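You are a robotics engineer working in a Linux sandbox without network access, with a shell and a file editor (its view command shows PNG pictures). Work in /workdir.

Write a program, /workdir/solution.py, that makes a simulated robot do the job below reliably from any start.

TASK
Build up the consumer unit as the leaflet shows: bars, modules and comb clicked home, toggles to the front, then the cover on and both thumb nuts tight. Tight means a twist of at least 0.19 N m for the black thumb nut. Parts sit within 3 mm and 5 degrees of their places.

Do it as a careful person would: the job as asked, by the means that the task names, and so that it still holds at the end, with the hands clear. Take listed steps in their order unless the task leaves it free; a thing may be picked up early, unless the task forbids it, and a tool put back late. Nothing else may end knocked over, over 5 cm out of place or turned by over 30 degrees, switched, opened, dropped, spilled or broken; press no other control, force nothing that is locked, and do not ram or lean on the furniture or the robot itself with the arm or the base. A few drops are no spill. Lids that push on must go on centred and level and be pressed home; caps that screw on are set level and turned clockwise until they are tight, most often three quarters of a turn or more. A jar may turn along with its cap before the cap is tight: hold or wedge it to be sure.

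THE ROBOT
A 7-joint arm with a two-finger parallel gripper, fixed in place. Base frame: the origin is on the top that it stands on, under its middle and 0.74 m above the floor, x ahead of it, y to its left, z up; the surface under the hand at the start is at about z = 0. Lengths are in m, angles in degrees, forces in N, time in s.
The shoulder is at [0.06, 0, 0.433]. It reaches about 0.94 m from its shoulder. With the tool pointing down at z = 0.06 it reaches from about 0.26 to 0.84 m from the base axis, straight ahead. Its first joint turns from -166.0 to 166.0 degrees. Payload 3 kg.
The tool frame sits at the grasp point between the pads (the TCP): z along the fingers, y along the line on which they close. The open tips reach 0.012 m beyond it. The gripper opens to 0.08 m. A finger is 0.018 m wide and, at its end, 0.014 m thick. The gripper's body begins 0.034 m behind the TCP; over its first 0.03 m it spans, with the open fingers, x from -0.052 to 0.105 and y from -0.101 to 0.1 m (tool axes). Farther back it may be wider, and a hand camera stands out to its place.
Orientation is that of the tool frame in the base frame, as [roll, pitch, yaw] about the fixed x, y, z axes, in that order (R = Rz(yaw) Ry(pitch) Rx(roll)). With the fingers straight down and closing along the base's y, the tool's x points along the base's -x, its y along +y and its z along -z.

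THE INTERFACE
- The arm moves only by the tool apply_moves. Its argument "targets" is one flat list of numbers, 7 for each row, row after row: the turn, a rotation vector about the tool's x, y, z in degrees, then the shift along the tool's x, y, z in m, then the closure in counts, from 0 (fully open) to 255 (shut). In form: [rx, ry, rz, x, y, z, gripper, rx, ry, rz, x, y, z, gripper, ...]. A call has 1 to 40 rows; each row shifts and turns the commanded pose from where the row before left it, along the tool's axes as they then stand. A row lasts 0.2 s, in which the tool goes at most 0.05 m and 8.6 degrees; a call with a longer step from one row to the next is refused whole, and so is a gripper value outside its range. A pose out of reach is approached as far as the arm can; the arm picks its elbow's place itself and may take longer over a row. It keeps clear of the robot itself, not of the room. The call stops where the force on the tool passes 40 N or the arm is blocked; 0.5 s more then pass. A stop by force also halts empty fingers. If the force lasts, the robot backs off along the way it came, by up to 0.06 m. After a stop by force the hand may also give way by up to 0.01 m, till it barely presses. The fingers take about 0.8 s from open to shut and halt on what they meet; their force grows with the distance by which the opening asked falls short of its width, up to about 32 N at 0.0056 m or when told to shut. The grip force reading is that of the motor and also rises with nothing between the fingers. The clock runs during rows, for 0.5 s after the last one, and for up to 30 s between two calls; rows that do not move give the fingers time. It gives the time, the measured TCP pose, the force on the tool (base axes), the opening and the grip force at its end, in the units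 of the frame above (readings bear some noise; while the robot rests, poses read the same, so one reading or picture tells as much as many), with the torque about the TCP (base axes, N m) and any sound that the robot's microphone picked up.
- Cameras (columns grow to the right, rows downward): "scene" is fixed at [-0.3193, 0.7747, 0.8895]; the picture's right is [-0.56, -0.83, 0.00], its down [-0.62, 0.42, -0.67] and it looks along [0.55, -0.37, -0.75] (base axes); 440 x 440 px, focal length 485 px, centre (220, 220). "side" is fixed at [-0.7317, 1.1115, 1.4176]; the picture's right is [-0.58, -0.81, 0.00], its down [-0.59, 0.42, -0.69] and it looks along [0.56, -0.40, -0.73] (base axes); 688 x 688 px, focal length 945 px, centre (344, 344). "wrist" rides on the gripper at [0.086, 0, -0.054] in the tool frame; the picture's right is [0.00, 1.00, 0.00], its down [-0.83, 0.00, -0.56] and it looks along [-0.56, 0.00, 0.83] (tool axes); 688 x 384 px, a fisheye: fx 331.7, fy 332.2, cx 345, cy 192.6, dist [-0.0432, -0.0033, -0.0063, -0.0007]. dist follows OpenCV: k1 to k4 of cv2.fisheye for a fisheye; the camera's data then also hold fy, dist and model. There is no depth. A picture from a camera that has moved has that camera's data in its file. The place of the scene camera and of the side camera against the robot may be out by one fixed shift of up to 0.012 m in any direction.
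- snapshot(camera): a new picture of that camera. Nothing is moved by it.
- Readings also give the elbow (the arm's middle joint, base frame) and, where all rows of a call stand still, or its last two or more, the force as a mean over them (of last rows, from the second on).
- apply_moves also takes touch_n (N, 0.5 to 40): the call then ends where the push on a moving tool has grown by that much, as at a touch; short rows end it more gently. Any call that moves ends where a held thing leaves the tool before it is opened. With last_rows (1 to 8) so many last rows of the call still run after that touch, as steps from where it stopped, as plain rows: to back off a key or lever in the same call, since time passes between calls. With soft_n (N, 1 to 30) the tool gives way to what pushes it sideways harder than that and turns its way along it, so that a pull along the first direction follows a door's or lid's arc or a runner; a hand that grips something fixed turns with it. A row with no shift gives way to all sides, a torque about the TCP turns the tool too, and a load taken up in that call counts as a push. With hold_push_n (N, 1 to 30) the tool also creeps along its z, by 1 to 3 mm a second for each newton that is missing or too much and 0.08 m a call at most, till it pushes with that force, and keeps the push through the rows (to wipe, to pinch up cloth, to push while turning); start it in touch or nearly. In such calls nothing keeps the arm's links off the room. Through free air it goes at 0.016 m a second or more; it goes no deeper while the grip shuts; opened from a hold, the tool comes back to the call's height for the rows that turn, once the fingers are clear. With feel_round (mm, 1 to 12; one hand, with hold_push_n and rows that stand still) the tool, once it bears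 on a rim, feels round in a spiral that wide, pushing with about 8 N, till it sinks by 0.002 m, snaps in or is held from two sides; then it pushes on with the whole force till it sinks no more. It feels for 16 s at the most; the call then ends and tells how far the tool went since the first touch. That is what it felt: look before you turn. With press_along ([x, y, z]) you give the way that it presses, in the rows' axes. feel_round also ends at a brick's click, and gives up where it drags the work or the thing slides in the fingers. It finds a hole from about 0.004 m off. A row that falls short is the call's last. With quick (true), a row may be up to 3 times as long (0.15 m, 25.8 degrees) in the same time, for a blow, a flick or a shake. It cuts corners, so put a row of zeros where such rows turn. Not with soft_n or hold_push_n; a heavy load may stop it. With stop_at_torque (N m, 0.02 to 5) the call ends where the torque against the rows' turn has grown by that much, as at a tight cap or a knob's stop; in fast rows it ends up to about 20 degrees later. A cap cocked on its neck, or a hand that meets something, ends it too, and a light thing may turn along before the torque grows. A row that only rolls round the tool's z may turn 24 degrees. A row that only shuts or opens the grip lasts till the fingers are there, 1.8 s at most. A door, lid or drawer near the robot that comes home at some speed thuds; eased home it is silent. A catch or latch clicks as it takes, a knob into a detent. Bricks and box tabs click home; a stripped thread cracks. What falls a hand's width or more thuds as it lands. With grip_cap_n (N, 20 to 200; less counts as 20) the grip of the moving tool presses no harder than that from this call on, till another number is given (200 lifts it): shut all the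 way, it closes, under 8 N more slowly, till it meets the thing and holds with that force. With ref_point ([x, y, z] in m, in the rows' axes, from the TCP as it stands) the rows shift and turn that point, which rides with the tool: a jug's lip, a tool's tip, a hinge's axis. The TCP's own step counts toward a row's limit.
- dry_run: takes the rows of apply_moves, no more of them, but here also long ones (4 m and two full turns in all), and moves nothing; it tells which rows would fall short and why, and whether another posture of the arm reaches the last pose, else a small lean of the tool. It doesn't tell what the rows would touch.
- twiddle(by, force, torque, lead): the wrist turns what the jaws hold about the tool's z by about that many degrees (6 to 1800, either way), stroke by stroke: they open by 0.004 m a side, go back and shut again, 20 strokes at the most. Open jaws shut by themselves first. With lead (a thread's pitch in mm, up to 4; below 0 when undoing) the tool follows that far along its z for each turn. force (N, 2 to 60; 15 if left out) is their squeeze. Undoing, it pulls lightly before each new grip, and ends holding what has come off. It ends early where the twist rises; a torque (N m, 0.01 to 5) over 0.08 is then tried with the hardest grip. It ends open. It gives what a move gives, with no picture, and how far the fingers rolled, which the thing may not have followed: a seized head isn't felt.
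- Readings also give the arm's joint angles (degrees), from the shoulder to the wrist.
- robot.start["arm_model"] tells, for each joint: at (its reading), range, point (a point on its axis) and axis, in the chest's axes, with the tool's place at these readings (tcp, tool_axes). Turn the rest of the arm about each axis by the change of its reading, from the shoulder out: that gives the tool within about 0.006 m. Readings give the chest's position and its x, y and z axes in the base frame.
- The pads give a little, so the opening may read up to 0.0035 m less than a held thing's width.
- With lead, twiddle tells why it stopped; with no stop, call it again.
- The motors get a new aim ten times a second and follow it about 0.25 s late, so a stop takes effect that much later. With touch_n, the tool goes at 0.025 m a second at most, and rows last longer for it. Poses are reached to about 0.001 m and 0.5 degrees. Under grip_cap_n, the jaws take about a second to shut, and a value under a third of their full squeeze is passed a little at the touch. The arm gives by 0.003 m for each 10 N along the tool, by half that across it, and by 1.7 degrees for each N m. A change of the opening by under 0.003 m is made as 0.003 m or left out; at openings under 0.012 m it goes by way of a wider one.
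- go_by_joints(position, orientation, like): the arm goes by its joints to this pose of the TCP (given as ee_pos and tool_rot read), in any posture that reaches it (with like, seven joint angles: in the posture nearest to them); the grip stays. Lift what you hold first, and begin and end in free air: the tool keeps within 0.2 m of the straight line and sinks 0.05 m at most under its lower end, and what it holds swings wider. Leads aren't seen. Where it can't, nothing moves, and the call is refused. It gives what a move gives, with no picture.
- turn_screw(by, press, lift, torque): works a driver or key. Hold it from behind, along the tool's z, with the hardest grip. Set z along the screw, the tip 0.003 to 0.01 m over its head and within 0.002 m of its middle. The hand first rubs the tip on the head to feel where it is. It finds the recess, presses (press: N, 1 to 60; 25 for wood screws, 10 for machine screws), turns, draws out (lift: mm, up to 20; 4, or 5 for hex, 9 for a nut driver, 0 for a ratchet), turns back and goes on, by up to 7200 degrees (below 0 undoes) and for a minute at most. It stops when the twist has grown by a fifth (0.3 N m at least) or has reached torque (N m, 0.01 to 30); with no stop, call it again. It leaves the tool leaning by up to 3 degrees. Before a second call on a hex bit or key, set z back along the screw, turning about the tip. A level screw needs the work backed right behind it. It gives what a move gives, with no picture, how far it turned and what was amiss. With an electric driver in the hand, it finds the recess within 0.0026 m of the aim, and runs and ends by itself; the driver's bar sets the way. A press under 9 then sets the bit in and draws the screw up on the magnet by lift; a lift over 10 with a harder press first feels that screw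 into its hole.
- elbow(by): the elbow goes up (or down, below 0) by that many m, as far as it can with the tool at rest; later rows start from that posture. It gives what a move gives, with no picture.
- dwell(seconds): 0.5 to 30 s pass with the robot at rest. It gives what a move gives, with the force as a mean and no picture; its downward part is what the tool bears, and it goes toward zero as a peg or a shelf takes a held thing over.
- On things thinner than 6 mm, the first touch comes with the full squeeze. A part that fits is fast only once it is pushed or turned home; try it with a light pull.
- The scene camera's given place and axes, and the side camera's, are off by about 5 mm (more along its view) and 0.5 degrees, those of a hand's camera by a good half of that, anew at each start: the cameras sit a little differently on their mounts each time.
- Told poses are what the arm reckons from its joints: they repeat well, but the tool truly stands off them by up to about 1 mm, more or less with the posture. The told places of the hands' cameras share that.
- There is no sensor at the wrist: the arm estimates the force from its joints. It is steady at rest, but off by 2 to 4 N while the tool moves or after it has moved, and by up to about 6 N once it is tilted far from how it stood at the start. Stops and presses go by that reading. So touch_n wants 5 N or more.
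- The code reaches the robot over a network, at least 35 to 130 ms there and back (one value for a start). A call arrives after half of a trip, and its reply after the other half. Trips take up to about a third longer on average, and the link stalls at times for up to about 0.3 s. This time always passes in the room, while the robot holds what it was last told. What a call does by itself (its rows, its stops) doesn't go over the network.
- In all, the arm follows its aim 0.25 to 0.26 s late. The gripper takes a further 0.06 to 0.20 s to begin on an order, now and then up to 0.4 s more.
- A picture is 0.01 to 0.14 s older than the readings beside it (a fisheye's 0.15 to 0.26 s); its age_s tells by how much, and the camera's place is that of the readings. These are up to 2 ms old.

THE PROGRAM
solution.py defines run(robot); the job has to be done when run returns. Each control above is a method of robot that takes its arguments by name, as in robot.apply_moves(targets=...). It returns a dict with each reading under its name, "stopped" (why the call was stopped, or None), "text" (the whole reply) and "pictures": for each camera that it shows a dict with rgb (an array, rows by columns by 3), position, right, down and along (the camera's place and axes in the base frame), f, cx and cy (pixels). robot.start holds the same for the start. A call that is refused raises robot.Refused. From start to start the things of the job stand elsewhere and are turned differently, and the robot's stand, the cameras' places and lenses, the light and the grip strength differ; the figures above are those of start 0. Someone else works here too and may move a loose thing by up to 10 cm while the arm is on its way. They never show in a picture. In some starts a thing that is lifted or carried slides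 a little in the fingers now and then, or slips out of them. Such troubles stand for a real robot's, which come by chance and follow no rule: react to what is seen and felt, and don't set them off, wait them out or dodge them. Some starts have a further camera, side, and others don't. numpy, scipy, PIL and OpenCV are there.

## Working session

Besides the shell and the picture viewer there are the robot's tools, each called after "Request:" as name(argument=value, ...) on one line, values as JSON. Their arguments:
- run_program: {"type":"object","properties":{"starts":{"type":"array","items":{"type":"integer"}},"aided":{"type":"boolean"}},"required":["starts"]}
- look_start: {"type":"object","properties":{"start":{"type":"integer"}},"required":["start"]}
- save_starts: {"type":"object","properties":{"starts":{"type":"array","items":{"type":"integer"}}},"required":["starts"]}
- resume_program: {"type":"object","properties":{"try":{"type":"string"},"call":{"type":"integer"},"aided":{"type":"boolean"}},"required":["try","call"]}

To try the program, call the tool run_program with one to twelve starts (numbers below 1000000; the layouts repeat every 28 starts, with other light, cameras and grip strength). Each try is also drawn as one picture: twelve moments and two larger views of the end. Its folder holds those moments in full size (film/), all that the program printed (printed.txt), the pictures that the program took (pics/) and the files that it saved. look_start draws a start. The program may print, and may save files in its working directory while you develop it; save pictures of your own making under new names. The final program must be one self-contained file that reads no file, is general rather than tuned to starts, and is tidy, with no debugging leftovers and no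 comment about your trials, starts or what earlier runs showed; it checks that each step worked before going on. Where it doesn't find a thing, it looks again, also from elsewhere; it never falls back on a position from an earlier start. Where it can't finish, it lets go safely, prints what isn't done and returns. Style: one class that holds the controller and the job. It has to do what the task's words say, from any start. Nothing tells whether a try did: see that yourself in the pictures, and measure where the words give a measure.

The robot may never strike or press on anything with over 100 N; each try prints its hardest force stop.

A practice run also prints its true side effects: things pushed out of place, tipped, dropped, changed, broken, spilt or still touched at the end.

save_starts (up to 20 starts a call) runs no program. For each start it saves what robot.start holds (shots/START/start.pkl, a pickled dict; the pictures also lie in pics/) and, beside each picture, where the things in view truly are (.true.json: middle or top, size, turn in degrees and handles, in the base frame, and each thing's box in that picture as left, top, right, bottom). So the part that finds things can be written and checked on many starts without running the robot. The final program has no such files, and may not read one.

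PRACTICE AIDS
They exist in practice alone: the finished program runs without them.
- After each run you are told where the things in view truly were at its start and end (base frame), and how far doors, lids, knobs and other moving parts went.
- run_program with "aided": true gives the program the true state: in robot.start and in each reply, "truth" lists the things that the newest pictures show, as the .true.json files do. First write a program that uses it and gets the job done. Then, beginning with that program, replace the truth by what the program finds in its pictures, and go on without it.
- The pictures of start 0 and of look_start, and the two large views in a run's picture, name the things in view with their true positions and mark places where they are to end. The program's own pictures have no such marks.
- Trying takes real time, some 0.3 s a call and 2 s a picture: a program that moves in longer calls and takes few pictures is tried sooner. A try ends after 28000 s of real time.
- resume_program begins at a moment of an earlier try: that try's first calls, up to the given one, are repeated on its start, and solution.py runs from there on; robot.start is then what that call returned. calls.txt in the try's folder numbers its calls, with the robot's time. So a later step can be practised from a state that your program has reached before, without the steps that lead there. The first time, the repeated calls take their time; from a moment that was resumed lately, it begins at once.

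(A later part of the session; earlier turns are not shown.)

```bash
cd /workdir; cat dev/p2_vis.py dev/p2b_find.py dev/p3_path.py
```

```text
# ---------------------------------------------------------------- pictures

def project(view, points):
    """Pixels at which the fisheye camera sees these points."""
    q = (points - view.T[:3, 3]) @ view.T[:3, :3]
    r = np.hypot(q[..., 0], q[..., 1]) + 1e-12
    angle = np.arctan2(r, q[..., 2])
    bent = angle * np.polyval(view.lens, np.minimum(angle, 1.4) ** 2)
    return q[..., :2] * (bent / r)[..., None] * view.focal + view.centre


def rays_through(view, pixels):
    m = (pixels - view.centre) / view.focal
    angle = bent = np.minimum(norm(m, axis=-1), 1.15)
    for _ in range(6):
        angle = bent / np.polyval(view.lens, angle ** 2)
    rays = np.concatenate([direction(m) * np.sin(angle)[..., None], np.cos(angle)[..., None]], -1)
    return rays @ view.T[:3, :3].T


def in_picture(view, pixels, margin=5):
    u, v = pixels[..., 0], pixels[..., 1]
    height, width = view.image.shape[:2]
    return ((u > margin) & (u < width - 1 - margin) & (v > margin) & (v < height - 1 - margin)
            & (np.hypot(u - view.centre[0], v - view.centre[1]) < width / 2 - 4 - margin))


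def read_pixels(image, pixels):
    u, v = np.moveaxis(pixels.astype(np.float32), -1, 0)
    return cv2.remap(image, u, v, cv2.INTER_LINEAR, borderMode=cv2.BORDER_REPLICATE)


def colour_features(rgb):
    """Log brightness and two hues that do not depend on shading."""
    r, g, b = np.moveaxis(np.asarray(rgb, np.float32), -1, 0)
    total = r + g + b + 30
    return np.stack([0.25 * np.log(total), 1.5 * (r - g) / total, 0.9 * (r + g - 2 * b) / total], -1)


PAINT_FEATURES = colour_features(list(PAINTS.values()))


def visible_edges(view, shape, T, others):
    """Edge points of a shape that show in a view, with normal, expected contrast and weight."""
    bodies = [(shape, T)] + view.hand + others
    eye, points = view.T[:3, 3], apply(T, shape.points)
    pixels, distance = project(view, points), norm(points - eye, axis=1)
    along = project(view, points + 1e-3 * shape.tangents @ T[:3, :3].T) - pixels
    i = np.flatnonzero(in_picture(view, pixels) & (norm(along, axis=1) * distance > 0.1))
    i = i[cast(bodies, eye, direction(points[i] - eye))[0] > distance[i] - 4e-4]
    normal = direction(along[i])[:, ::-1] * [1, -1]
    beside = rays_through(view, np.vstack([pixels[i] + side * normal for side in (-0.3, 0.3, -2, 2)]))
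    depth, paint, face = (a.reshape(4, -1) for a in cast(bodies, eye, beside))
    shows = (((paint[0] != paint[1]) | (face[0] != face[1]) | (np.abs(depth[0] - depth[1]) > 0.003))
             & (depth[:2].min(0) > distance[i] - 0.002) & (depth[2:].min(0) > distance[i] - 0.012))
    alone = ((paint[:2] == paint[2:]) & (face[:2] == face[2:])).all(0)
    contrast = PAINT_FEATURES[paint[1]] - PAINT_FEATURES[paint[0]]
    return i[shows], normal[shows], contrast[shows], np.where(alone, 1.0, 0.3)[shows]


def edge_candidates(view, pixels, normal, contrast, reach):
    """Offsets along each normal at which the picture has an edge, and how well it matches."""
    s = np.arange(-reach - 2.5, reach + 2.6, 0.5)
    line = pixels[:, None] + s[:, None] * normal[:, None]
    along = (normal[:, ::-1] * [1, -1])[:, None]
    colour = sum(read_pixels(view.image, line + k * along) for k in (-1.5, 0, 1.5)) / 3
    slope = norm(colour[:, 5:-3] - colour[:, 3:-5], axis=2)
    features = colour_features(colour)
    step = features[:, 9:-1] - features[:, 1:-9]
    size = norm(contrast, axis=1)[:, None]
    match = (np.clip(1.4 * np.einsum("nsk,nk->ns", direction(step), direction(contrast)) - 0.2, 0.02, 1)
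             * np.clip(norm(step, axis=2) / (0.5 * size + 1e-6), 0.1, 1))
    before, here, after = slope[:, :-2], slope[:, 1:-1], slope[:, 2:]
    peak = (here >= before) & (here > after)
    offset = s[5:-5] + 0.25 * (before - after) / np.minimum(before - 2 * here + after, -1e-6)
    strength = (here / (colour[:, 5:-5].mean(2) + 40)) ** 2
    return peak * offset, peak * np.where(size > 0.09, match, 0.4) * strength / (strength + 0.0225)


def fit_edges(shape, T, views, others, spread, widths=(4, 2.5, 1.5, 1), frame=None, calibrate=False):
    """Moves a shape from T till its edges lie on those in the views.

    spread holds the expected shifts (mm) and turns (degrees) along the axes of frame, and widths
    the shrinking search range in pixels.  With calibrate, the camera's place on its mount is
    fitted too and the views are moved.  Gives the pose and the share of edges that were found.
    """
    frame = pose(middle(shape, T)) if frame is None else frame
    centre, axes = frame[:3, 3], frame[:3, :3]
    spread = np.r_[spread, np.array([5, 5, 5, 0.6, 0.6, 0.6]) * calibrate] + 1e-3
    prior = 4 / (spread * np.tile(np.repeat([1e-3, np.pi / 180], 3), 2)) ** 2
    total, support = np.zeros(12), 0.0
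    for width in widths:
        found = []
        for view in views:
            i, normal, contrast, weight = visible_edges(view, shape, T, others)
            if len(i) < 6:
                continue
            points = apply(T, shape.points[i])
            pixels = project(view, points)
            g = np.stack([((project(view, points + 1e-5 * e) - pixels) * normal).sum(1) * 1e5
                          for e in np.eye(3)], 1)
            jacobian = np.c_[g @ axes, np.cross(points - centre, g) @ axes, -g @ view.T[:3, :3],
                             -np.cross(points - view.T[:3, 3], g) @ view.T[:3, :3]]
            expected = weight * np.where(norm(contrast, axis=1) > 0.09, 1.0, 0.25)
            found.append((jacobian, weight, expected,
                          *edge_candidates(view, pixels, normal, contrast, int(2.5 * width + 2))))
        if not found:
            return T, 0.0
        jacobian, weight, expected, offset, score = (np.concatenate(a) for a in zip(*found))
        best, x = score.max(1), np.zeros(12)
        for _ in range(8):
            residual = offset - (jacobian @ x)[:, None]
            vote = score * np.exp(-0.5 * (residual / width) ** 2)
            votes = vote.sum(1)
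            pull = jacobian.T * (weight * votes * best / (votes + 0.15 * best + 0.02))
            x += np.linalg.solve(pull @ jacobian + np.diag(prior),
                                 pull @ ((vote * residual).sum(1) / (votes + 1e-9)) - prior * (x + total))
        support = (weight * vote.max(1)).sum() / (expected.sum() + 5)
        total += x
        spin = turn(180 / np.pi, axes @ x[3:6])
        T = pose(centre + axes @ x[:3] - spin @ centre, spin) @ T
        for view in views if calibrate else ():
            view.T = view.T @ pose(x[6:9], turn(180 / np.pi, x[9:]))
    return T, support


# ---------------------------------------------------------------- finding things by colour

EYES = np.array([turn(137.5 * i) @ turn(80 * np.sqrt(i / 90), [0, 1, 0]) @ UP for i in range(90)])


def agreement_table():
    """How surely each colour (6 bits a channel) shows each paint.  Column 0 is for hidden pixels."""
    rgb = np.indices((64, 64, 64)).reshape(3, -1).T * 4 + 2.0
    total, seen, likelihood = rgb.sum(1), colour_features(rgb), []
    for name, colour in PAINTS.items():
        hue = colour_features(np.outer(total / sum(colour), colour))[:, 1:]
        size, way, off = norm(hue, axis=1), direction(hue + 1e-6), seen[:, 1:] - hue
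        along, across = 0.018 + 2.5 / total + 0.2 * size, 0.015 + 2 / total + 0.09 * size
        shade = np.log(total / sum(colour))
        shade /= np.where(shade > 0, 0.35 if name == "wood" else 0.4, 0.9 if name == "wood" else 0.65)
        squares = ((off * way).sum(1) / along) ** 2 + (off * way[:, ::-1] @ [1, -1] / across) ** 2 + shade ** 2
        likelihood.append(np.exp(-squares / 2) / (along * across))
    likelihood = np.array(likelihood)
    rival = np.tile(likelihood[PAINT["wood"]], (len(PAINTS), 1))
    rival[PAINT["wood"]] = likelihood[[PAINT[p] for p in ("grey", "black", "yellow", "orange")]].max(0)
    table = likelihood / (likelihood + rival + 8)
    table[:, 0] = 0
    return table.astype(np.float32)


AGREEMENT = agreement_table()
VIVID = AGREEMENT[[PAINT[p] for p in ("red", "blue", "yellow", "green", "orange")]].max(0) > 0.6


def table_colour(pictures):
    """The commonest hue in the middle of the pictures, at its usual brightness."""
    rgb = np.vstack([p["rgb"][:260:4, 90:-90:4].reshape(-1, 3) for p in pictures]) + 1.0
    rgb = rgb[(rgb[:, 0] > 1.08 * rgb[:, 2]) & (rgb.sum(1) > 120)]
    hue = colour_features(rgb)[:, 1:]
    mode = np.median(hue, 0)
    for _ in range(8):
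        near = norm(hue - mode, axis=1) < 0.05
        mode = hue[near].mean(0)
    return np.median(rgb[near], 0)


def make_view(picture, wood, mount, hand):
    """A picture, balanced so that the table has its known colour, with its camera."""
    image = cv2.GaussianBlur(picture["rgb"].astype(np.float32), (0, 0), 0.6) * np.float32(PAINTS["wood"] / wood)
    rgb = image[::4, ::4].reshape(-1, 3)
    on_table = norm((colour_features(rgb) - PAINT_FEATURES[PAINT["wood"]])[:, 1:], axis=1) < 0.04
    if on_table.mean() > 0.03:
        image *= np.clip(sum(PAINTS["wood"]) / np.percentile(rgb[on_table].sum(1), 60), 0.6, 1.6)
    left, _, right = np.linalg.svd(np.array([picture["right"], picture["down"], picture["along"]]).T)
    told = pose(picture["position"], left @ right)
    view = Record(image=image, told=told, T=told @ mount, hand=hand, masks={},
                  focal=np.array([picture["f"], picture["fy"]]), centre=np.array([picture["cx"], picture["cy"]]),
                  lens=np.r_[picture["dist"][::-1], 1])
    height, width = image.shape[:2]
    grid = np.stack(np.meshgrid(np.arange(0.5, width, 2), np.arange(0.5, height, 2)), -1)
    view.rays = (rays_through(view, grid) @ view.T[:3, :3]).reshape(-1, 3)
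    view.outside = ~in_picture(view, grid, 1)
    view.colours = np.maximum(np.minimum(image, 255).astype(int) // 4 @ [4096, 64, 1], 1).astype(np.int32)
    return view


def hide(view, bodies):
    """Blanks the pixels that show these bodies or the hand, so that only the rest is searched."""
    hidden, colours = view.outside.flatten(), view.colours[::2, ::2].ravel()
    for shape, T in bodies + view.hand:
        key = id(shape), T.tobytes()
        if key not in view.masks:
            camera = inv(T) @ view.T
            offset, radius = shape.bounds.mean(0) - camera[:3, 3], norm(np.ptp(shape.bounds, axis=0)) / 2
            least = np.sqrt(offset @ offset - radius ** 2) if norm(offset) > radius else -np.inf
            i = np.flatnonzero(view.rays @ (offset @ camera[:3, :3]) > least)
            distance, paint, _ = cast_on_shape(shape, camera[:3, 3], view.rays[i] @ camera[:3, :3].T)
            view.masks[key] = i[(distance < np.inf) & (~VIVID[colours[i]] | (AGREEMENT[paint, colours[i]] > 0.3))]
        hidden[view.masks[key]] = True
    hidden = cv2.resize(hidden.reshape(view.outside.shape).astype(np.uint8), view.colours.shape[::-1],
                        interpolation=cv2.INTER_NEAREST)
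    view.open = np.where(cv2.dilate(hidden, np.ones((3, 3))), 0, view.colours)


def open_colours(view, points):
    u, v = np.moveaxis(project(view, points) + 0.5, -1, 0).astype(int)
    return view.open[np.clip(v, 0, len(view.open) - 1), np.clip(u, 0, view.open.shape[1] - 1)]


def paint_share(views, paint, points):
    """How much of the paint the views show at these points."""
    hits, seen = 0.0, 1.0
    for view in views:
        colour, weight = open_colours(view, points), 1 / ((points - view.T[:3, 3]) ** 2).sum(-1)
        hits, seen = hits + weight * AGREEMENT[paint, colour], seen + weight * (colour > 0)
    return hits / seen


def resting_pose(shape, up):
    """The shape on the table with this direction of its own upward, its middle over the origin."""
    axes = Rotation.align_vectors([UP], [direction(np.array(up, float))])[0].as_matrix()
    points = shape.points @ axes.T
    return pose(-np.r_[(points.min(0) + points.max(0))[:2] / 2, points[:, 2].min()], axes)


def make_looks(shape, rest, count=120):
    """For each direction of view: points on a resting shape and beside it, with their paints."""
    rng = np.random.default_rng(0)
    margin = 0.006 + 0.05 * np.ptp(shape.bounds, axis=0).max()
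    aims = apply(rest, rng.uniform(shape.bounds[0] - margin, shape.bounds[1] + margin, (900, 3)))
    points, paints = [], []
    for eye in middle(shape, rest) + 0.45 * EYES:
        rays = direction(aims - eye)
        distance, paint, _ = cast([(shape, rest)], eye, rays)
        points.append(np.where((paint == PAINT["wood"])[:, None], aims, eye + rays * distance[:, None]))
        paints.append(paint)
    area = np.bincount(np.ravel(paints), minlength=len(PAINTS)) / np.size(paints)
    share = np.sqrt(area) * (area > 0.003)
    share /= share.sum()
    quota = np.round(count * share).astype(int)
    chosen = np.array([np.concatenate([np.resize(np.flatnonzero(paint == p), n) for p, n in enumerate(quota)])
                       for paint in paints])
    paint = np.repeat(np.arange(len(PAINTS)), quota)
    return Record(points=np.take_along_axis(np.array(points), chosen[..., None], 1), paint=paint,
                  shows=np.take_along_axis(np.array(paints), chosen, 1) == paint, share=share[quota > 0],
                  groups=(paint[:, None] == np.flatnonzero(quota)) / quota[quota > 0])


def colour_scores(looks, places, views, stride=1):
    """How well a resting shape explains the open pixels at each x, y and turn (0 to 1)."""
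    spin, spot = np.exp(1j * np.radians(places[:, 2])), places[:, :2] @ [1, 1j]
    hits, seen = np.zeros((2, len(places), len(looks.share)))
    for view in views:
        eye = view.T[:3, 3]
        i = np.flatnonzero(in_picture(view, project(view, places * [1, 1, 0]), -30))
        toward = (eye[:2] @ [1, 1j] - spot[i]) / spin[i]
        toward = np.c_[toward.real, toward.imag, np.full(len(i), eye[2] - looks.points[..., 2].mean())]
        side = (toward @ EYES.T).argmax(1)
        local = looks.points[side, ::stride]
        flat = (local[..., 0] + 1j * local[..., 1]) * spin[i, None] + spot[i, None]
        colour = open_colours(view, np.stack([flat.real, flat.imag, local[..., 2]], -1))
        weight = stride * looks.shows[side, ::stride] / (toward ** 2).sum(1)[:, None]
        hits[i] += weight * AGREEMENT[looks.paint[::stride], colour] @ looks.groups[::stride]
        seen[i] += weight * (colour > 0) @ looks.groups[::stride]
    return np.exp(np.log((hits + 0.2) / (seen + 1) + 0.03) @ looks.share)


def climb(looks, place, views, step):
    """The best x, y and turn near a given one, and its score."""
    moves, scale = np.array(list(product((0, -1, 1), repeat=3))) * [step, step, 6], 1.0
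    for _ in range(14):
        scores = colour_scores(looks, place + scale * moves, views)
        place = place + scale * moves[scores.argmax()]
        scale /= 1 if scores.argmax() else 2
        if scale < 0.25:
            break
    return scores.max(), place


def likely_places(looks, key, views, region, count=5):
    """The best few (score, place) of a resting shape in a region, seeded where its key paint shows."""
    keyed = looks.points[:20, looks.paint == key][looks.shows[:20, looks.paint == key]]
    spread = keyed[:, :2].std(0)
    step = np.clip(0.7 * spread.min(), 0.005, 0.02)
    x, y = np.meshgrid(*(np.arange(lo, hi, step) for lo, hi in np.transpose(region)))
    shown = paint_share(views, key, np.stack([x, y, 0 * x + np.median(keyed[:, 2])], -1))
    inner, outer = (cv2.GaussianBlur(shown, (0, 0), k * norm(spread) / step) for k in (0.5, 1.5))
    best = np.argsort((outer - inner).ravel())[:250]
    centre = keyed[:, :2].mean(0)
    places = np.vstack([np.c_[np.c_[x.flat[best], y.flat[best]] - turn(a)[:2, :2] @ centre, 0 * best + a]
                        for a in range(0, 360, 12)])
    scores, found = colour_scores(looks, places, views, 2), []
    for _ in range(count):
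        place = places[scores.argmax()]
        found.append(climb(looks, place, views, 0.7 * step))
        scores[(norm((places - place)[:, :2], axis=1) < 3 * step)
               & (np.cos(np.radians(places[:, 2] - place[2])) > 0.8)] = 0
    return sorted(found, key=lambda f: -f[0])


def colour_match(shape, T, views, others):
    """How well the visible pixels of a shape show its paints, and how much of it is visible."""
    aims = apply(T, np.random.default_rng(0).uniform(*shape.bounds, (1500, 3)))
    hits, seen, visible = np.zeros(len(PAINTS)), np.zeros(len(PAINTS)), 0.0
    for view in views:
        eye, pixels = view.T[:3, 3], project(view, aims)
        rays = direction(aims - eye)
        distance, paint, _ = cast([(shape, T)], eye, rays)
        own = paint != PAINT["wood"]
        shows = own & in_picture(view, pixels) & (cast(others + view.hand, eye, rays)[0] > distance - 0.001)
        u, v = (pixels[shows] + 0.5).astype(int).T
        weight = 1 / distance[shows] ** 2
        hits += np.bincount(paint[shows], weight * AGREEMENT[paint[shows], view.colours[v, u]], len(PAINTS))
        seen += np.bincount(paint[shows], weight, len(PAINTS))
        visible = max(visible, shows.sum() / max(own.sum(), 1))
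    if not visible:
        return 0.0, 0.0
    return np.exp(np.average(np.log(hits / (seen + 1e-9) + 0.03), weights=np.sqrt(seen))), visible


def settle(shape, T, views, others, spread, frame=None):
    """Fits the edges, searching as widely as the spread asks.  Gives the pose and its quality."""
    centre = middle(shape, T)
    worth = [in_picture(v, project(v, apply(T, shape.points[::7]))).mean() / norm(v.T[:3, 3] - centre) for v in views]
    views = [views[i] for i in np.argsort(worth)[::-1][:4] if worth[i] > 0.3 * max(worth)]
    if not views:
        return T, 0.0
    widest = np.clip(max(spread[:3]) / 1000 * views[0].focal[0] / norm(views[0].T[:3, 3] - centre), 2, 9)
    T, support = fit_edges(shape, T, views, others, spread, np.geomspace(widest, 1, 5), frame)
    return T, np.sqrt(support * colour_match(shape, T, views, others)[0])


# ---------------------------------------------------------------- paths

SHOULDER = np.array([0.06, 0.0, 0.433])


def to_polar(T):
    """Radius, azimuth and height round the shoulder, and the tool's heading and lean from there."""
    offset = T[:2, 3] - SHOULDER[:2]
    axes = turn(-bearing(offset)) @ T[:3, :3] @ FINGERS_DOWN
    lean = direction(np.cross(UP, axes[:, 2])) * np.degrees(np.arccos(np.clip(axes[2, 2], -1, 1)))
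    heading = (bearing(turn(-1, lean) @ axes[:, 0]) + 135) % 360 - 135
    return np.array([norm(offset), bearing(offset), T[2, 3], heading, *lean[:2]])


def from_polar(radius, azimuth, height, heading, roll=0.0, pitch=0.0):
    place = turn(azimuth) @ [radius, 0, height] + SHOULDER * [1, 1, 0]
    return pose(place, turn(azimuth) @ turn(1, [roll, pitch, 0]) @ turn(heading) @ FINGERS_DOWN)


def stretch(T):
    """Distance from the shoulder to the wrist at a tool pose."""
    flange = T[:3, 3] - 0.207 * T[:3, 2] - SHOULDER
    return np.hypot(flange @ T[:3, 2], norm(np.cross(flange, T[:3, 2])) - 0.088)


def arc(A, B):
    """Poses from A to B along an arc round the shoulder that keeps the wrist within its range."""
    a, b = to_polar(A), to_polar(B)
    count = int(max(1, np.ceil(np.abs((b - a) / [0.03, 4, 0.03, 8, 6, 6]).max())))
    return [from_polar(*(a + (b - a) * i / count)) for i in range(1, count + 1)]


def rows_along(poses, closure, step=0.04, spin=8.0):
    rows = []
    for A, B in zip(poses, poses[1:]):
        rotation, shift = rotation_vector(A[:3, :3].T @ B[:3, :3]), B[:3, 3] - A[:3, 3]
        n = int(max(1, np.ceil(norm(shift) / step), np.ceil(norm(rotation) / spin)))
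        rows += [[*rotation / n, *shift / n @ A[:3, :3] @ turn(i / n, rotation), closure] for i in range(n)]
    return rows




def closure_for(gap):
    return int(np.clip(255 * (1 - gap / 0.08), 0, 255))


def between(A, B, share):
    rotation = rotation_vector(A[:3, :3].T @ B[:3, :3])
    return pose(A[:3, 3] + share * (B - A)[:3, 3], A[:3, :3] @ turn(share, rotation))


def line(A, B, step=0.03):
    distance, angle = difference(A, B)
    count = int(np.ceil(max(distance / step, angle / 8) - 1e-6))
    return [between(A, B, i / count) for i in range(1, count + 1)] or [B]


def within_reach(T, spare_turn=0, spare_stretch=0.0):
    return (0.19 + spare_stretch < stretch(T) < 0.715 - spare_stretch
            and -115 + spare_turn < to_polar(T)[3] < 205 - spare_turn)


def can_grip(T):
    """Whether the fingers point downward enough and close along the table."""
    return abs(T[2, 1]) < 0.25 and T[2, 2] < -0.35


def room(load, T, bodies, limit=0.02, table=True):
    """Least distance from what the tool carries at T to the bodies and the table, up to the limit."""
    return min(clearance(shape, T @ H, bodies, min(limit, lowest(shape, T @ H)) if table else limit)
               for shape, H in load)


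def alike_poses(A, B, distance, angle):
    return (np.array(difference(A, B)) < (distance, angle)).all()


def alike(thing, A, B, distance, angle):
    return any(alike_poses(A @ pose(axes=turn(a)), B, distance, angle + 8 * (len(thing.kind.turns) > 2))
               for a in thing.kind.turns)
```

```bash
cd /workdir; cat dev/tool.py dev/ed.py dev/dbg.py dev/build.py; cat /tmp/a.py; ls runs | tail
```

```text
import os,sys,pickle,glob; os.environ['ECHO']='1'
sys.path.insert(0,'/workdir/dev')
exec(open('/workdir/dev/devsol.py').read())
from vw import mont,up
def rec(run):
    d=glob.glob(f'/workdir/runs/{run}*')[0]; return pickle.load(open(d+'/rec.pkl','rb'))
def toolof(r): return pose(r['ee_pos'],Rotation.from_euler('xyz',r['tool_rot'],degrees=True).as_matrix())
def pics(R):
    out=[]; last=R['start']
    for i,(n,k,r) in enumerate(R['log']):
        if n=='snapshot': out.append(Record(pic=r['pictures']['wrist'],read=last,call=i,truth=r.get('truth')))
        elif isinstance(r,dict) and 'ee_pos' in r and n!='dry_run': last=r
    return out
def viewof(p,wood,mount): return make_view(p.pic,wood,mount,[(hand_shape(round(p.read['finger_gap']+.002,3)),toolof(p.read))])
def overlay(view,bodies,k=2,others=[],col=(255,0,255)):
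    im=cv2.resize(np.clip(view.image,0,255).astype(np.uint8),None,fx=k,fy=k,interpolation=cv2.INTER_CUBIC)
    for j,(sh,T) in enumerate(bodies):
        i=visible_edges(view,sh,T,others+[b for m,b in enumerate(bodies) if m!=j])[0]
        for u,v in project(view,apply(T,sh.points[i])): cv2.circle(im,(int((u+.5)*k),int((v+.5)*k)),0 if k<2 else 1,col,-1)
    return im[...,::-1]
def show(ims,nc=2,name='m'): cv2.imwrite(f'/workdir/v/{name}.png',mont(ims,nc))
class Replay:
    class Refused(Exception): pass
    def __init__(s,R,stop=None): s.start=R['start']; s.log=R['log']; s.i=0; s.stop=stop
    def __getattr__(s,name):
        def f(**k):
            if s.i==s.stop or s.i>=len(s.log): raise KeyboardInterrupt
            n,kk,r=s.log[s.i]; s.i+=1
            if n!=name: print('diverged',s.i,n,name); raise KeyboardInterrupt
            return r
        return f
def restore(R,k):
    """Job as at checkpoint k, fed from the record."""
    st=R['states'][k]; rp=Replay(R); job=Job(Proxy(rp)); job.mount,job.wood,job.closure=st['mount'],st['wood'],st['closure']
    left=list(job.things); job.things=[]
    for name,T,ri in st['things']:
        t=next(t for t in left if t.name==name); left=[x for x in left if x is not t]; t.T=T; t.rest=t.kind.rests[ri]; job.things.append(t)
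    for name,place in STEPS[:len(left)]: job.unit.shape=joined(job.unit.shape,KINDS[name].shape,np.divide(place,1000))
    P=pics(R); job.overview=[viewof(p,job.wood,job.mount) for p in P[:12]]
    rp.i=st['call']; job.robot.log=list(R['log'][:st['call']]); job.reading=[r for n,_,r in R['log'][:st['call']] if n not in('snapshot','dry_run')][-1]
    return job
def survey015(s):
    L=pickle.load(open(f'/workdir/runs/015_start{s}/log.pkl','rb')); T=pickle.load(open(f'/workdir/runs/015_start{s}/truth.pkl','rb'))
    return [Record(pic=l['pic'],read=l['read']) for l in L],T
def calls(R,a,b):
    for i,(n,k,r) in enumerate(R['log'][a:b],a):
        if n in('snapshot',): continue
        if n=='dry_run': print(i,'dry',r['text'][:200]); continue
        print(i,n[:5],len(k.get('targets',[]))//7,{a:b for a,b in k.items() if a!='targets'} or '',r['time_s'],(toolof(r)[:3,3]*1e3).round(1),to_polar(toolof(r))[3:].round(1),r['wrist_force'],r['finger_gap'],np.round(r['joint angles']).astype(int),(r['stopped'] or '')[:160],{x:r[x] for x in r if 'reach' in x or 'heard' in x} or '')
NAMES={'consumer unit':'unit','white front cover':'cover','blue neutral bar':'neutral bar','green earth bar':'earth bar','orange busbar comb':'comb','black thumb nut':'thumb nut'}
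def layout(s):
    import json
    best={}
    for f in glob.glob(f'/workdir/shots/{s}/pics/*.true.json'):
        d=json.load(open(f)); d=d if isinstance(d,list) else d.get('things',d)
        for t in d: best[(t['name'],tuple(t['centre']))]=t
    return list(best.values())
def tpose(t):
    T=pose([*t['centre'][:2],0],turn(t['yaw']))
    return T@pose([0,-.0075,0]) if 'comb' in t['name'] else T
def truejob(s):
    job=Job(Record(start=dict(ee_pos=[.45,0,.3],tool_rot=[180,0,180],finger_gap=.08)))
    for t in layout(s):
        th=[x for x in job.things if x.name==NAMES.get(t['name'],t['name']) and x.T is None]
        if th: th[0].T=tpose(t)
    job.things[2].T=job.unit.T@pose([0,.16,0]); job.things[2].T=job.things[2].T@pose(axes=job.things[2].rest.T[:3,:3])
    job.can_follow=lambda p:True; job.overview=[]
    return job
def sub(f,a,b):
    p='/workdir/dev/'+f; s=open(p).read()
    assert s.count(a)==1,(f,s.count(a),a[:60]); open(p,'w').write(s.replace(a,b))
def method(name,text,f='p5_job.py'):
    import re
    p='/workdir/dev/'+f; s=open(p).read()
    m=re.search(r'^    def '+name+r'\(.*?(?=^    def |^    @|^    # -----|^def |\Z)',s,re.S|re.M); assert m,name
    tail='\n\n\n' if s[m.end():].startswith('def ') else '\n\n'
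    open(p,'w').write(s[:m.start()]+(text.strip('\n')+tail if text.strip() else '')+s[m.end():])
def func(f,name,text):
    import re
    p='/workdir/dev/'+f; s=open(p).read()
    m=re.search(r'^def '+name+r'\(.*?(?=^[A-Za-z#@]|\Z)',s[:],re.S|re.M)
    m=re.search(r'^def '+name+r'\(.*?\n(?=^[A-Za-z#@]|\Z)',s,re.S|re.M); assert m,name
    open(p,'w').write(s[:m.start()]+(text.strip('\n')+'\n\n\n' if text.strip() else '')+s[m.end():])


# ---- development harness
import pickle, time, traceback, os
np.set_printoptions(precision=2, suppress=True, linewidth=170)
_notes = []
def note(*a):
    _notes.append(' '.join(str(x) for x in a))
    if os.environ.get('ECHO'): print(_notes[-1])
def six(T): return np.r_[T[:3, 3] * 1e3, rotation_vector(T[:3, :3])].round(2)
def flat(T): return (int(round(T[0, 3] * 1e3)), int(round(T[1, 3] * 1e3)), int(round(T[2, 3] * 1e3)), int(round(bearing(T[:2, 0]))))
_states = []
def checkpoint(job):
    _states.append(dict(call=len(job.robot.log), mount=job.mount, wood=job.wood, closure=job.closure,
        things=[(t.name, None if t.T is None else t.T.copy(), [r is t.rest for r in t.kind.rests].index(True)) for t in job.things]))
    note('   call', len(job.robot.log), 'cpu', round(time.process_time()))
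class Proxy:
    def __init__(s, robot): s._r = robot; s.start = robot.start; s.Refused = robot.Refused; s.log = []
    def __getattr__(s, name):
        def f(**k):
            try: r = getattr(s._r, name)(**k)
            except s.Refused as e:
                s.log.append((name, k, e.args)); note('REFUSED', name, e); raise
            s.log.append((name, k, r))
            if name == 'snapshot': note('   [pic', sum(n == 'snapshot' for n, _, _ in s.log) - 1, ']')
            elif r.get('heard'): note('   heard', r['heard'])
            return r
        return f
def run(robot):
    p = Proxy(robot)
    try: Job(p).run()
    except Exception:
        note(traceback.format_exc()); print(traceback.format_exc()[-600:])
    finally:
        if not os.environ.get('ECHO'):
            open('notes.txt', 'w').write('\n'.join(_notes) + '\n')
            pickle.dump(dict(start=robot.start, log=p.log, states=_states), open('rec.pkl', 'wb'))
            print('time', p.log[-1][2].get('time_s') if isinstance(p.log[-1][2], dict) else None, 'calls', len(p.log), 'cpu', round(time.process_time()))
import sys,re
D='/workdir/dev/'
parts=[open(D+f).read().strip('\n') for f in ('p1_geo.py','p2_vis.py','p2b_find.py','p3_path.py','p4_kinds.py','p5_job.py')]
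src='\n\n\n'.join(parts)+'\n'
dev=src+open(D+'dbg.py').read()
open(D+'devsol.py','w').write(dev)
if 'final' in sys.argv: dev=''.join(l for l in src.splitlines(True) if '#DBG' not in l)
open('/workdir/solution.py','w').write(dev)
compile(dev,'s','exec'); print(len(dev.splitlines()),'lines')
exec(open('/workdir/dev/tool.py').read()); os.environ.pop('ECHO')
def paint_share(v,p,pts): return np.ones(pts.shape[:-1])
def tryplan(job,th,place):
    try: p=job.plan(th,pose(np.divide(place,1000)))
    except RuntimeError: return 'NONE'
    r=room(job.load(p.gap),p.T,job.bodies()[:1],.02,False)*1e3
    return None if p.seat is not None and r>5 else ('seat' if p.seat is not None else 'st')+f'{norm(to_polar(p.T)[4:]):.0f}'+(f'({r:.0f})' if r<6 else '')
for s in range(28):
    job=truejob(s); out=[]
    for name,place in STEPS:
        ths=[t for t in job.things if t.name==name and t.T is not None]
        if not ths: out.append(name+':missing'); continue
        if name=='cover':
            for n in [t for t in job.things if 'nut' in t.name and t.T is not None]:
                r=tryplan(job,n,(150,0,74.8))
                if r: out.append('early nut:'+r)
        th=min(ths,key=lambda t:abs(stretch(tool_down(t.T[:3,3],0))-.5)); r=tryplan(job,th,place)
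        if r: out.append(f'{name[:6]}:{r}')
        job.unit.shape=joined(job.unit.shape,th.shape,np.divide(place,1000)); job.things=[t for t in job.things if t is not th]
    print(s,*out)
015_start7
015_start8
015_start9
016_start12
017_start12
018_start0
018_start12
018_start19
018_start2
019_start0
```

```bash
cd /workdir; python3 dev/build.py; time python3 /tmp/a.py
```

```text
1329 lines
0 blank :st15 comb:st20(-2)
1 blank :st10 early nut:seat0(-14)
2 earth :st0 blank :st10 early nut:st35(-6) thumb :NONE
3 green :st10 blank :st10 comb:st20(3) early nut:seat0(-7) thumb :st5(-2)
4 comb:seat0(1) thumb :st10
5 neutra:st0 blank :st25 comb:seat0(-13)
6 blank :st40 comb:st5(-12)
7 earth :seat0(-9) green :st10 comb:st20(-4) early nut:NONE
8 thumb :st10
9 blank :st10 early nut:seat0(2) thumb :st15(-3)
10 blank :st20 comb:st15(-9) early nut:st35(-11) thumb :st35(-4) thumb :NONE
11 comb:seat0(-3) early nut:seat0(-0) thumb :seat0(-0)
12 comb:seat0(-2) early nut:seat0(-1) thumb :seat0(-1)
13 comb:seat0(-11) thumb :st5 thumb :st5
14 comb:seat0(-3) thumb :st10(-6)
15 yellow:st10 comb:st20(-11) early nut:seat0(-14) thumb :st5 thumb :st10(-4)
16 neutra:st20 blank :st20 comb:st20(1) early nut:seat0(3)
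17 blank :st10 early nut:seat0(1)
18 earth :NONE blank :st20 early nut:st10(-6) thumb :st10(2)
19 green :st10 blank :st15 comb:st20(1) early nut:st30(-8) thumb :st30(-8)
20 earth :st0 blank :st25 comb:st20(1) early nut:st5 thumb :st15 thumb :st5
21 yellow:st10 comb:seat0(-8) early nut:st35(-5) thumb :st5(-12)
22 comb:seat0(-13) thumb :st10
23 comb:st10(-6) thumb :st10
24 early nut:seat0(-8) early nut:st5 thumb :st10 thumb :seat0(-10)
25 blank :st10
26 blank :st10 comb:st20(1)
27 blank :st10 comb:st10(-12)
real	1m9.739s
user	1m8.243s
sys	0m0.293s
```

Request:
run_program(starts=[12,1], aided=true)

```text
start 12: the program ran to its end; ended at 524 s after 295 calls; force stops 0; side effects: cu cover is still touched; picture: runs/020_start12/film.png
truly, at the start (base frame, m): consumer unit middle [0.466, -0.059, 0.045], turned -134.0 degrees; white front cover middle [0.232, -0.355, 0.031], turned -35.0 degrees; main isolator middle [0.693, 0.062, 0.037], turned -153.0 degrees; trip module middle [0.749, 0.131, 0.037], turned -129.0 degrees; blue breaker middle [0.597, 0.146, 0.037], turned -152.0 degrees; blue breaker middle [0.487, 0.288, 0.037], turned -160.0 degrees; yellow breaker middle [0.576, 0.23, 0.037], turned -135.0 degrees; green breaker middle [0.606, 0.29, 0.037], turned -166.0 degrees; yellow breaker middle [0.518, 0.35, 0.037], turned -133.0 degrees; green breaker middle [0.676, 0.214, 0.037], turned -116.0 degrees; blank module middle [0.677, 0.341, 0.033], turned -150.0 degrees; blue neutral bar middle [0.349, 0.188, 0.013], turned -112.0 degrees; green earth bar middle [0.396, 0.069, 0.013], turned -147.0 degrees; orange busbar comb middle [0.241, 0.076, 0.02], turned -134.0 degrees; black thumb nut middle [0.216, -0.117, 0.008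], turned -125.0 degrees; black thumb nut middle [0.351, -0.279, 0.008], turned -132.0 degrees
truly, at the end (base frame, m): consumer unit middle [0.466, -0.059, 0.045], turned -134.0 degrees; white front cover middle [0.231, -0.353, 0.154], turned -35.0 degrees; main isolator middle [0.53, 0.005, 0.062], turned -134.0 degrees; trip module middle [0.502, -0.023, 0.062], turned -134.0 degrees; blue breaker middle [0.467, -0.06, 0.062], turned -134.0 degrees; blue breaker middle [0.481, -0.045, 0.062], turned -134.0 degrees; yellow breaker middle [0.453, -0.074, 0.062], turned -134.0 degrees; green breaker middle [0.439, -0.088, 0.062], turned -134.0 degrees; yellow breaker middle [0.425, -0.103, 0.062], turned -134.0 degrees; green breaker middle [0.411, -0.117, 0.062], turned -134.0 degrees; blank module middle [0.397, -0.131, 0.058], turned -134.0 degrees; blue neutral bar middle [0.551, -0.058, 0.043], turned -134.0 degrees; green earth bar middle [0.467, -0.144, 0.043], turned -134.0 degrees; orange busbar comb middle [0.419, -0.041, 0.05], turned -134.0 degrees; black thumb nut middle [0.216, -0.117, 0.008], turned -125.0 degrees; black thumb nut middle [0.351, -0.279, 0.008], turned -132.0 degrees
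Setback: the hand stopped 22 mm and 0 degrees short.
Setback: the hand stopped 429 mm and 81 degrees short.
Stopped: still holding. Not fitted: cover, thumb nut, thumb nut.
time 524.3 calls 295 cpu 76

start 1: the program ran to its end; ended at 777 s after 437 calls; force stops 0; side effects: none; picture: runs/020_start1/film.png
truly, at the start (base frame, m): consumer unit middle [0.458, -0.035, 0.045], turned -130.0 degrees; white front cover middle [0.198, -0.304, 0.031], turned -42.0 degrees; main isolator middle [0.687, 0.079, 0.037], turned -134.0 degrees; trip module middle [0.682, 0.192, 0.037], turned -131.0 degrees; blue breaker middle [0.563, 0.186, 0.037], turned -137.0 degrees; blue breaker middle [0.471, 0.299, 0.037], turned -102.0 degrees; yellow breaker middle [0.598, 0.208, 0.037], turned -136.0 degrees; green breaker middle [0.586, 0.329, 0.037], turned -139.0 degrees; yellow breaker middle [0.652, 0.389, 0.037], turned -102.0 degrees; green breaker middle [0.701, 0.247, 0.037], turned -131.0 degrees; blank module middle [0.852, 0.148, 0.033], turned -130.0 degrees; blue neutral bar middle [0.405, 0.191, 0.013], turned -131.0 degrees; green earth bar middle [0.372, 0.108, 0.013], turned -135.0 degrees; orange busbar comb middle [0.28, 0.012, 0.02], turned -149.0 degrees; black thumb nut middle [0.208, -0.116, 0.008], turned -150.0 degrees; black thumb nut middle [0.261, -0.173, 0.008], turned -135.0 degrees
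truly, at the end (base frame, m): consumer unit middle [0.458, -0.035, 0.045], turned -130.0 degrees; white front cover middle [0.458, -0.035, 0.062], turned 50.0 degrees; main isolator middle [0.516, 0.034, 0.062], turned -130.0 degrees; trip module middle [0.49, 0.003, 0.062], turned -130.0 degrees; blue breaker middle [0.471, -0.02, 0.062], turned -130.0 degrees; blue breaker middle [0.458, -0.035, 0.062], turned -130.0 degrees; yellow breaker middle [0.445, -0.051, 0.062], turned -130.0 degrees; green breaker middle [0.433, -0.066, 0.062], turned -130.0 degrees; yellow breaker middle [0.419, -0.081, 0.062], turned -130.0 degrees; green breaker middle [0.407, -0.097, 0.062], turned -130.0 degrees; blank module middle [0.394, -0.112, 0.058], turned -130.0 degrees; blue neutral bar middle [0.542, -0.028, 0.043], turned -130.0 degrees; green earth bar middle [0.465, -0.12, 0.043], turned -130.0 degrees; orange busbar comb middle [0.409, -0.021, 0.05], turned -130.0 degrees; black thumb nut middle [0.208, -0.116, 0.008], turned -150.0 degrees; black thumb nut middle [0.522, 0.08, 0.087], turned 35.0 degrees
Setback: the thumb nut does not get tight.
Setback: the thumb nut is nowhere to be seen.
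Setback: the thumb nut is nowhere to be seen.
Setback: the hand cannot get at the thumb nut.
Setback: the hand cannot get at the thumb nut.
Stopped: the thumb nut could not be fitted. Not fitted: thumb nut, thumb nut.
time 776.6 calls 437 cpu 96
```

```bash
cd /workdir; grep -n -A200 "== cover" runs/020_start12/notes.txt | cut -c1-330; echo; grep -A100 "== thumb" runs/020_start1/notes.txt | cut -c1-330 | head -70
```

```text
275:== cover (0, 0, 30.5) 0 507.8 [-38.3, 38.0, 42.6, 135.4, 120.6, -28.2, -81.6]
276-   call 285 cpu 75
277-  plan cover 0.03 [  0.42 -70.66   0.06  35.36   0.     0.  ] 0.027 seat [ 0.  0. 20.] [ 0.  0. 20.]
278-   [pic 76 ]
279-  search cover [(0.78, (232, -354, 0, -35)), (0.77, (232, -354, 0, -35)), (0.76, (232, -355, 0, 145))]
280-  plan cover 0.02 [  0.42 -70.64   0.06  35.27   0.    -0.  ] 0.027 seat [ 0.  0. 20.] [ 0.  0. 20.]
281-   stopped: ['row 1 (row 1: joint 5, 6 at its end (1 is at the shoulder); short by 0.023 m and 1.0 degrees)'] [1.2, -0.8, -4.3]
282-SETBACK the hand stopped 429 mm and 81 degrees short
283-STOPPED still holding
284-   stopped: ['row 1 (row 1: joint 5, 6 at its end (1 is at the shoulder); short by 0.032 m and 0.0 degrees)'] [1.9, -0.6, -3.3]

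== thumb nut (-150, 0, 74.8) 0 538.6 [25.0, 24.5, -27.2, 143.6, 38.0, 18.1, -86.5]
   call 316 cpu 84
  plan thumb nut 0.06 [  0.27 -40.59   0.01  52.58   0.     0.  ] 0.041 seat [ 0.  0. 20.] [ 0.  0. 20.]
   [pic 86 ]
  search thumb nut [(0.57, (262, -173, 0, 114))]
  plan thumb nut 0.01 [  0.27 -40.68   0.01  49.68  -0.     0.  ] 0.041 seat [ 0.  0. 20.] [ 0.  0. 20.]
   [pic 87 ]
   in hand [ 0.28  0.66  0.43 -0.36  0.01 -0.01] 0.72
   unit [-1.   -0.25  0.    0.    0.   -0.05] 0.81
   [pic 88 ]
   in hand [-0.08  0.25  0.16  0.19 -0.07  0.01] 0.74
   error [-0.77  0.18 -0.73  0.26 -0.21  0.09] 0.78 unit [ 0.27 -0.13  0.32  0.12  0.15  0.06]
   [pic 89 ]
   in hand [-0.01  0.21  0.2   0.17 -0.03  0.01] 0.72
   error [ 0.5   0.24  0.38  0.44 -0.28 -0.4 ] 0.55 unit [0.35 0.38 0.29 0.16 0.16 0.06]
   [pic 90 ]
   in hand [ 0.18 -0.2  -0.21 -0.12 -0.03 -0.02] 0.73
   error [-0.68  0.29  0.16  0.26  0.14  0.07] 0.69 unit [0.24 0.04 0.02 0.13 0.19 0.08]
   [pic 91 ]
   in hand [ 0.18 -0.03  0.2   0.09 -0.13 -0.02] 0.73
   error [ 0.68  0.03  0.01 -0.23 -0.05  0.06] 0.68 unit [ 0.23 -0.06  0.17  0.14  0.15  0.06]
   [pic 92 ]
   in hand [-0.34  0.48 -0.08  0.27  0.02  0.05] 0.73
   error [-0.15  0.    0.05  0.03 -0.02  0.12] 0.16 unit [0.36 0.33 0.19 0.14 0.13 0.05]
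   lowered [ 0.1   0.01 13.35  0.03 -0.02  0.12] [3.4, 0.5, 1.6] None
   twiddle the grip shut on nothing 180.0 [2.03 2.25 5.56] [40.38 -0.1  -0.35] 0.0052
SETBACK the thumb nut does not get tight
== thumb nut (-150, 0, 74.8) 1 593.7 [48.0, 28.2, -34.3, 133.9, 36.4, 26.4, -66.1]
   call 340 cpu 87
   [pic 93 ]
   [pic 94 ]
   [pic 95 ]
  search thumb nut [(0.1, (743, 28, 0, -126)), (0.08, (372, -4, 0, 105)), (0.06, (740, 37, 0, 128))]
   [pic 96 ]
   [pic 97 ]
   [pic 98 ]
   [pic 99 ]
   [pic 100 ]
   [pic 101 ]
   [pic 102 ]
   [pic 103 ]
   [pic 104 ]
   [pic 105 ]
   [pic 106 ]
   [pic 107 ]
  search thumb nut [(0.14, (736, -378, 0, 142)), (0.12, (734, -379, 0, 3)), (0.12, (778, -448, 0, 72))]
SETBACK the thumb nut is nowhere to be seen
== thumb nut (-150, 0, 74.8) 2 655.1 [138.2, -42.7, -77.4, 135.5, -46.8, 65.2, -55.6]
   call 372 cpu 90
straightened [53.3, -18.4, 1.6, 146.5, 0.8, 51.8, -90.5]
   [pic 108 ]
   [pic 109 ]
   [pic 110 ]
   [pic 111 ]
   [pic 112 ]
   [pic 113 ]
   [pic 114 ]
   [pic 115 ]
   [pic 116 ]
   [pic 117 ]
   [pic 118 ]
   [pic 119 ]
  search thumb nut [(0.13, (733, -382, 0, 34)), (0.11, (773, -445, 0, 114)), (0.08, (845, -372, 0, 9))]
SETBACK the thumb nut is nowhere to be seen
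== thumb nut (-150, 0, 74.8) 3 706.0 [55.6, -7.5, -0.6, 138.7, -0.3, 49.0, -89.4]
   call 400 cpu 93
   [pic 120 ]
   [pic 121 ]
   [pic 122 ]
   [pic 123 ]
```

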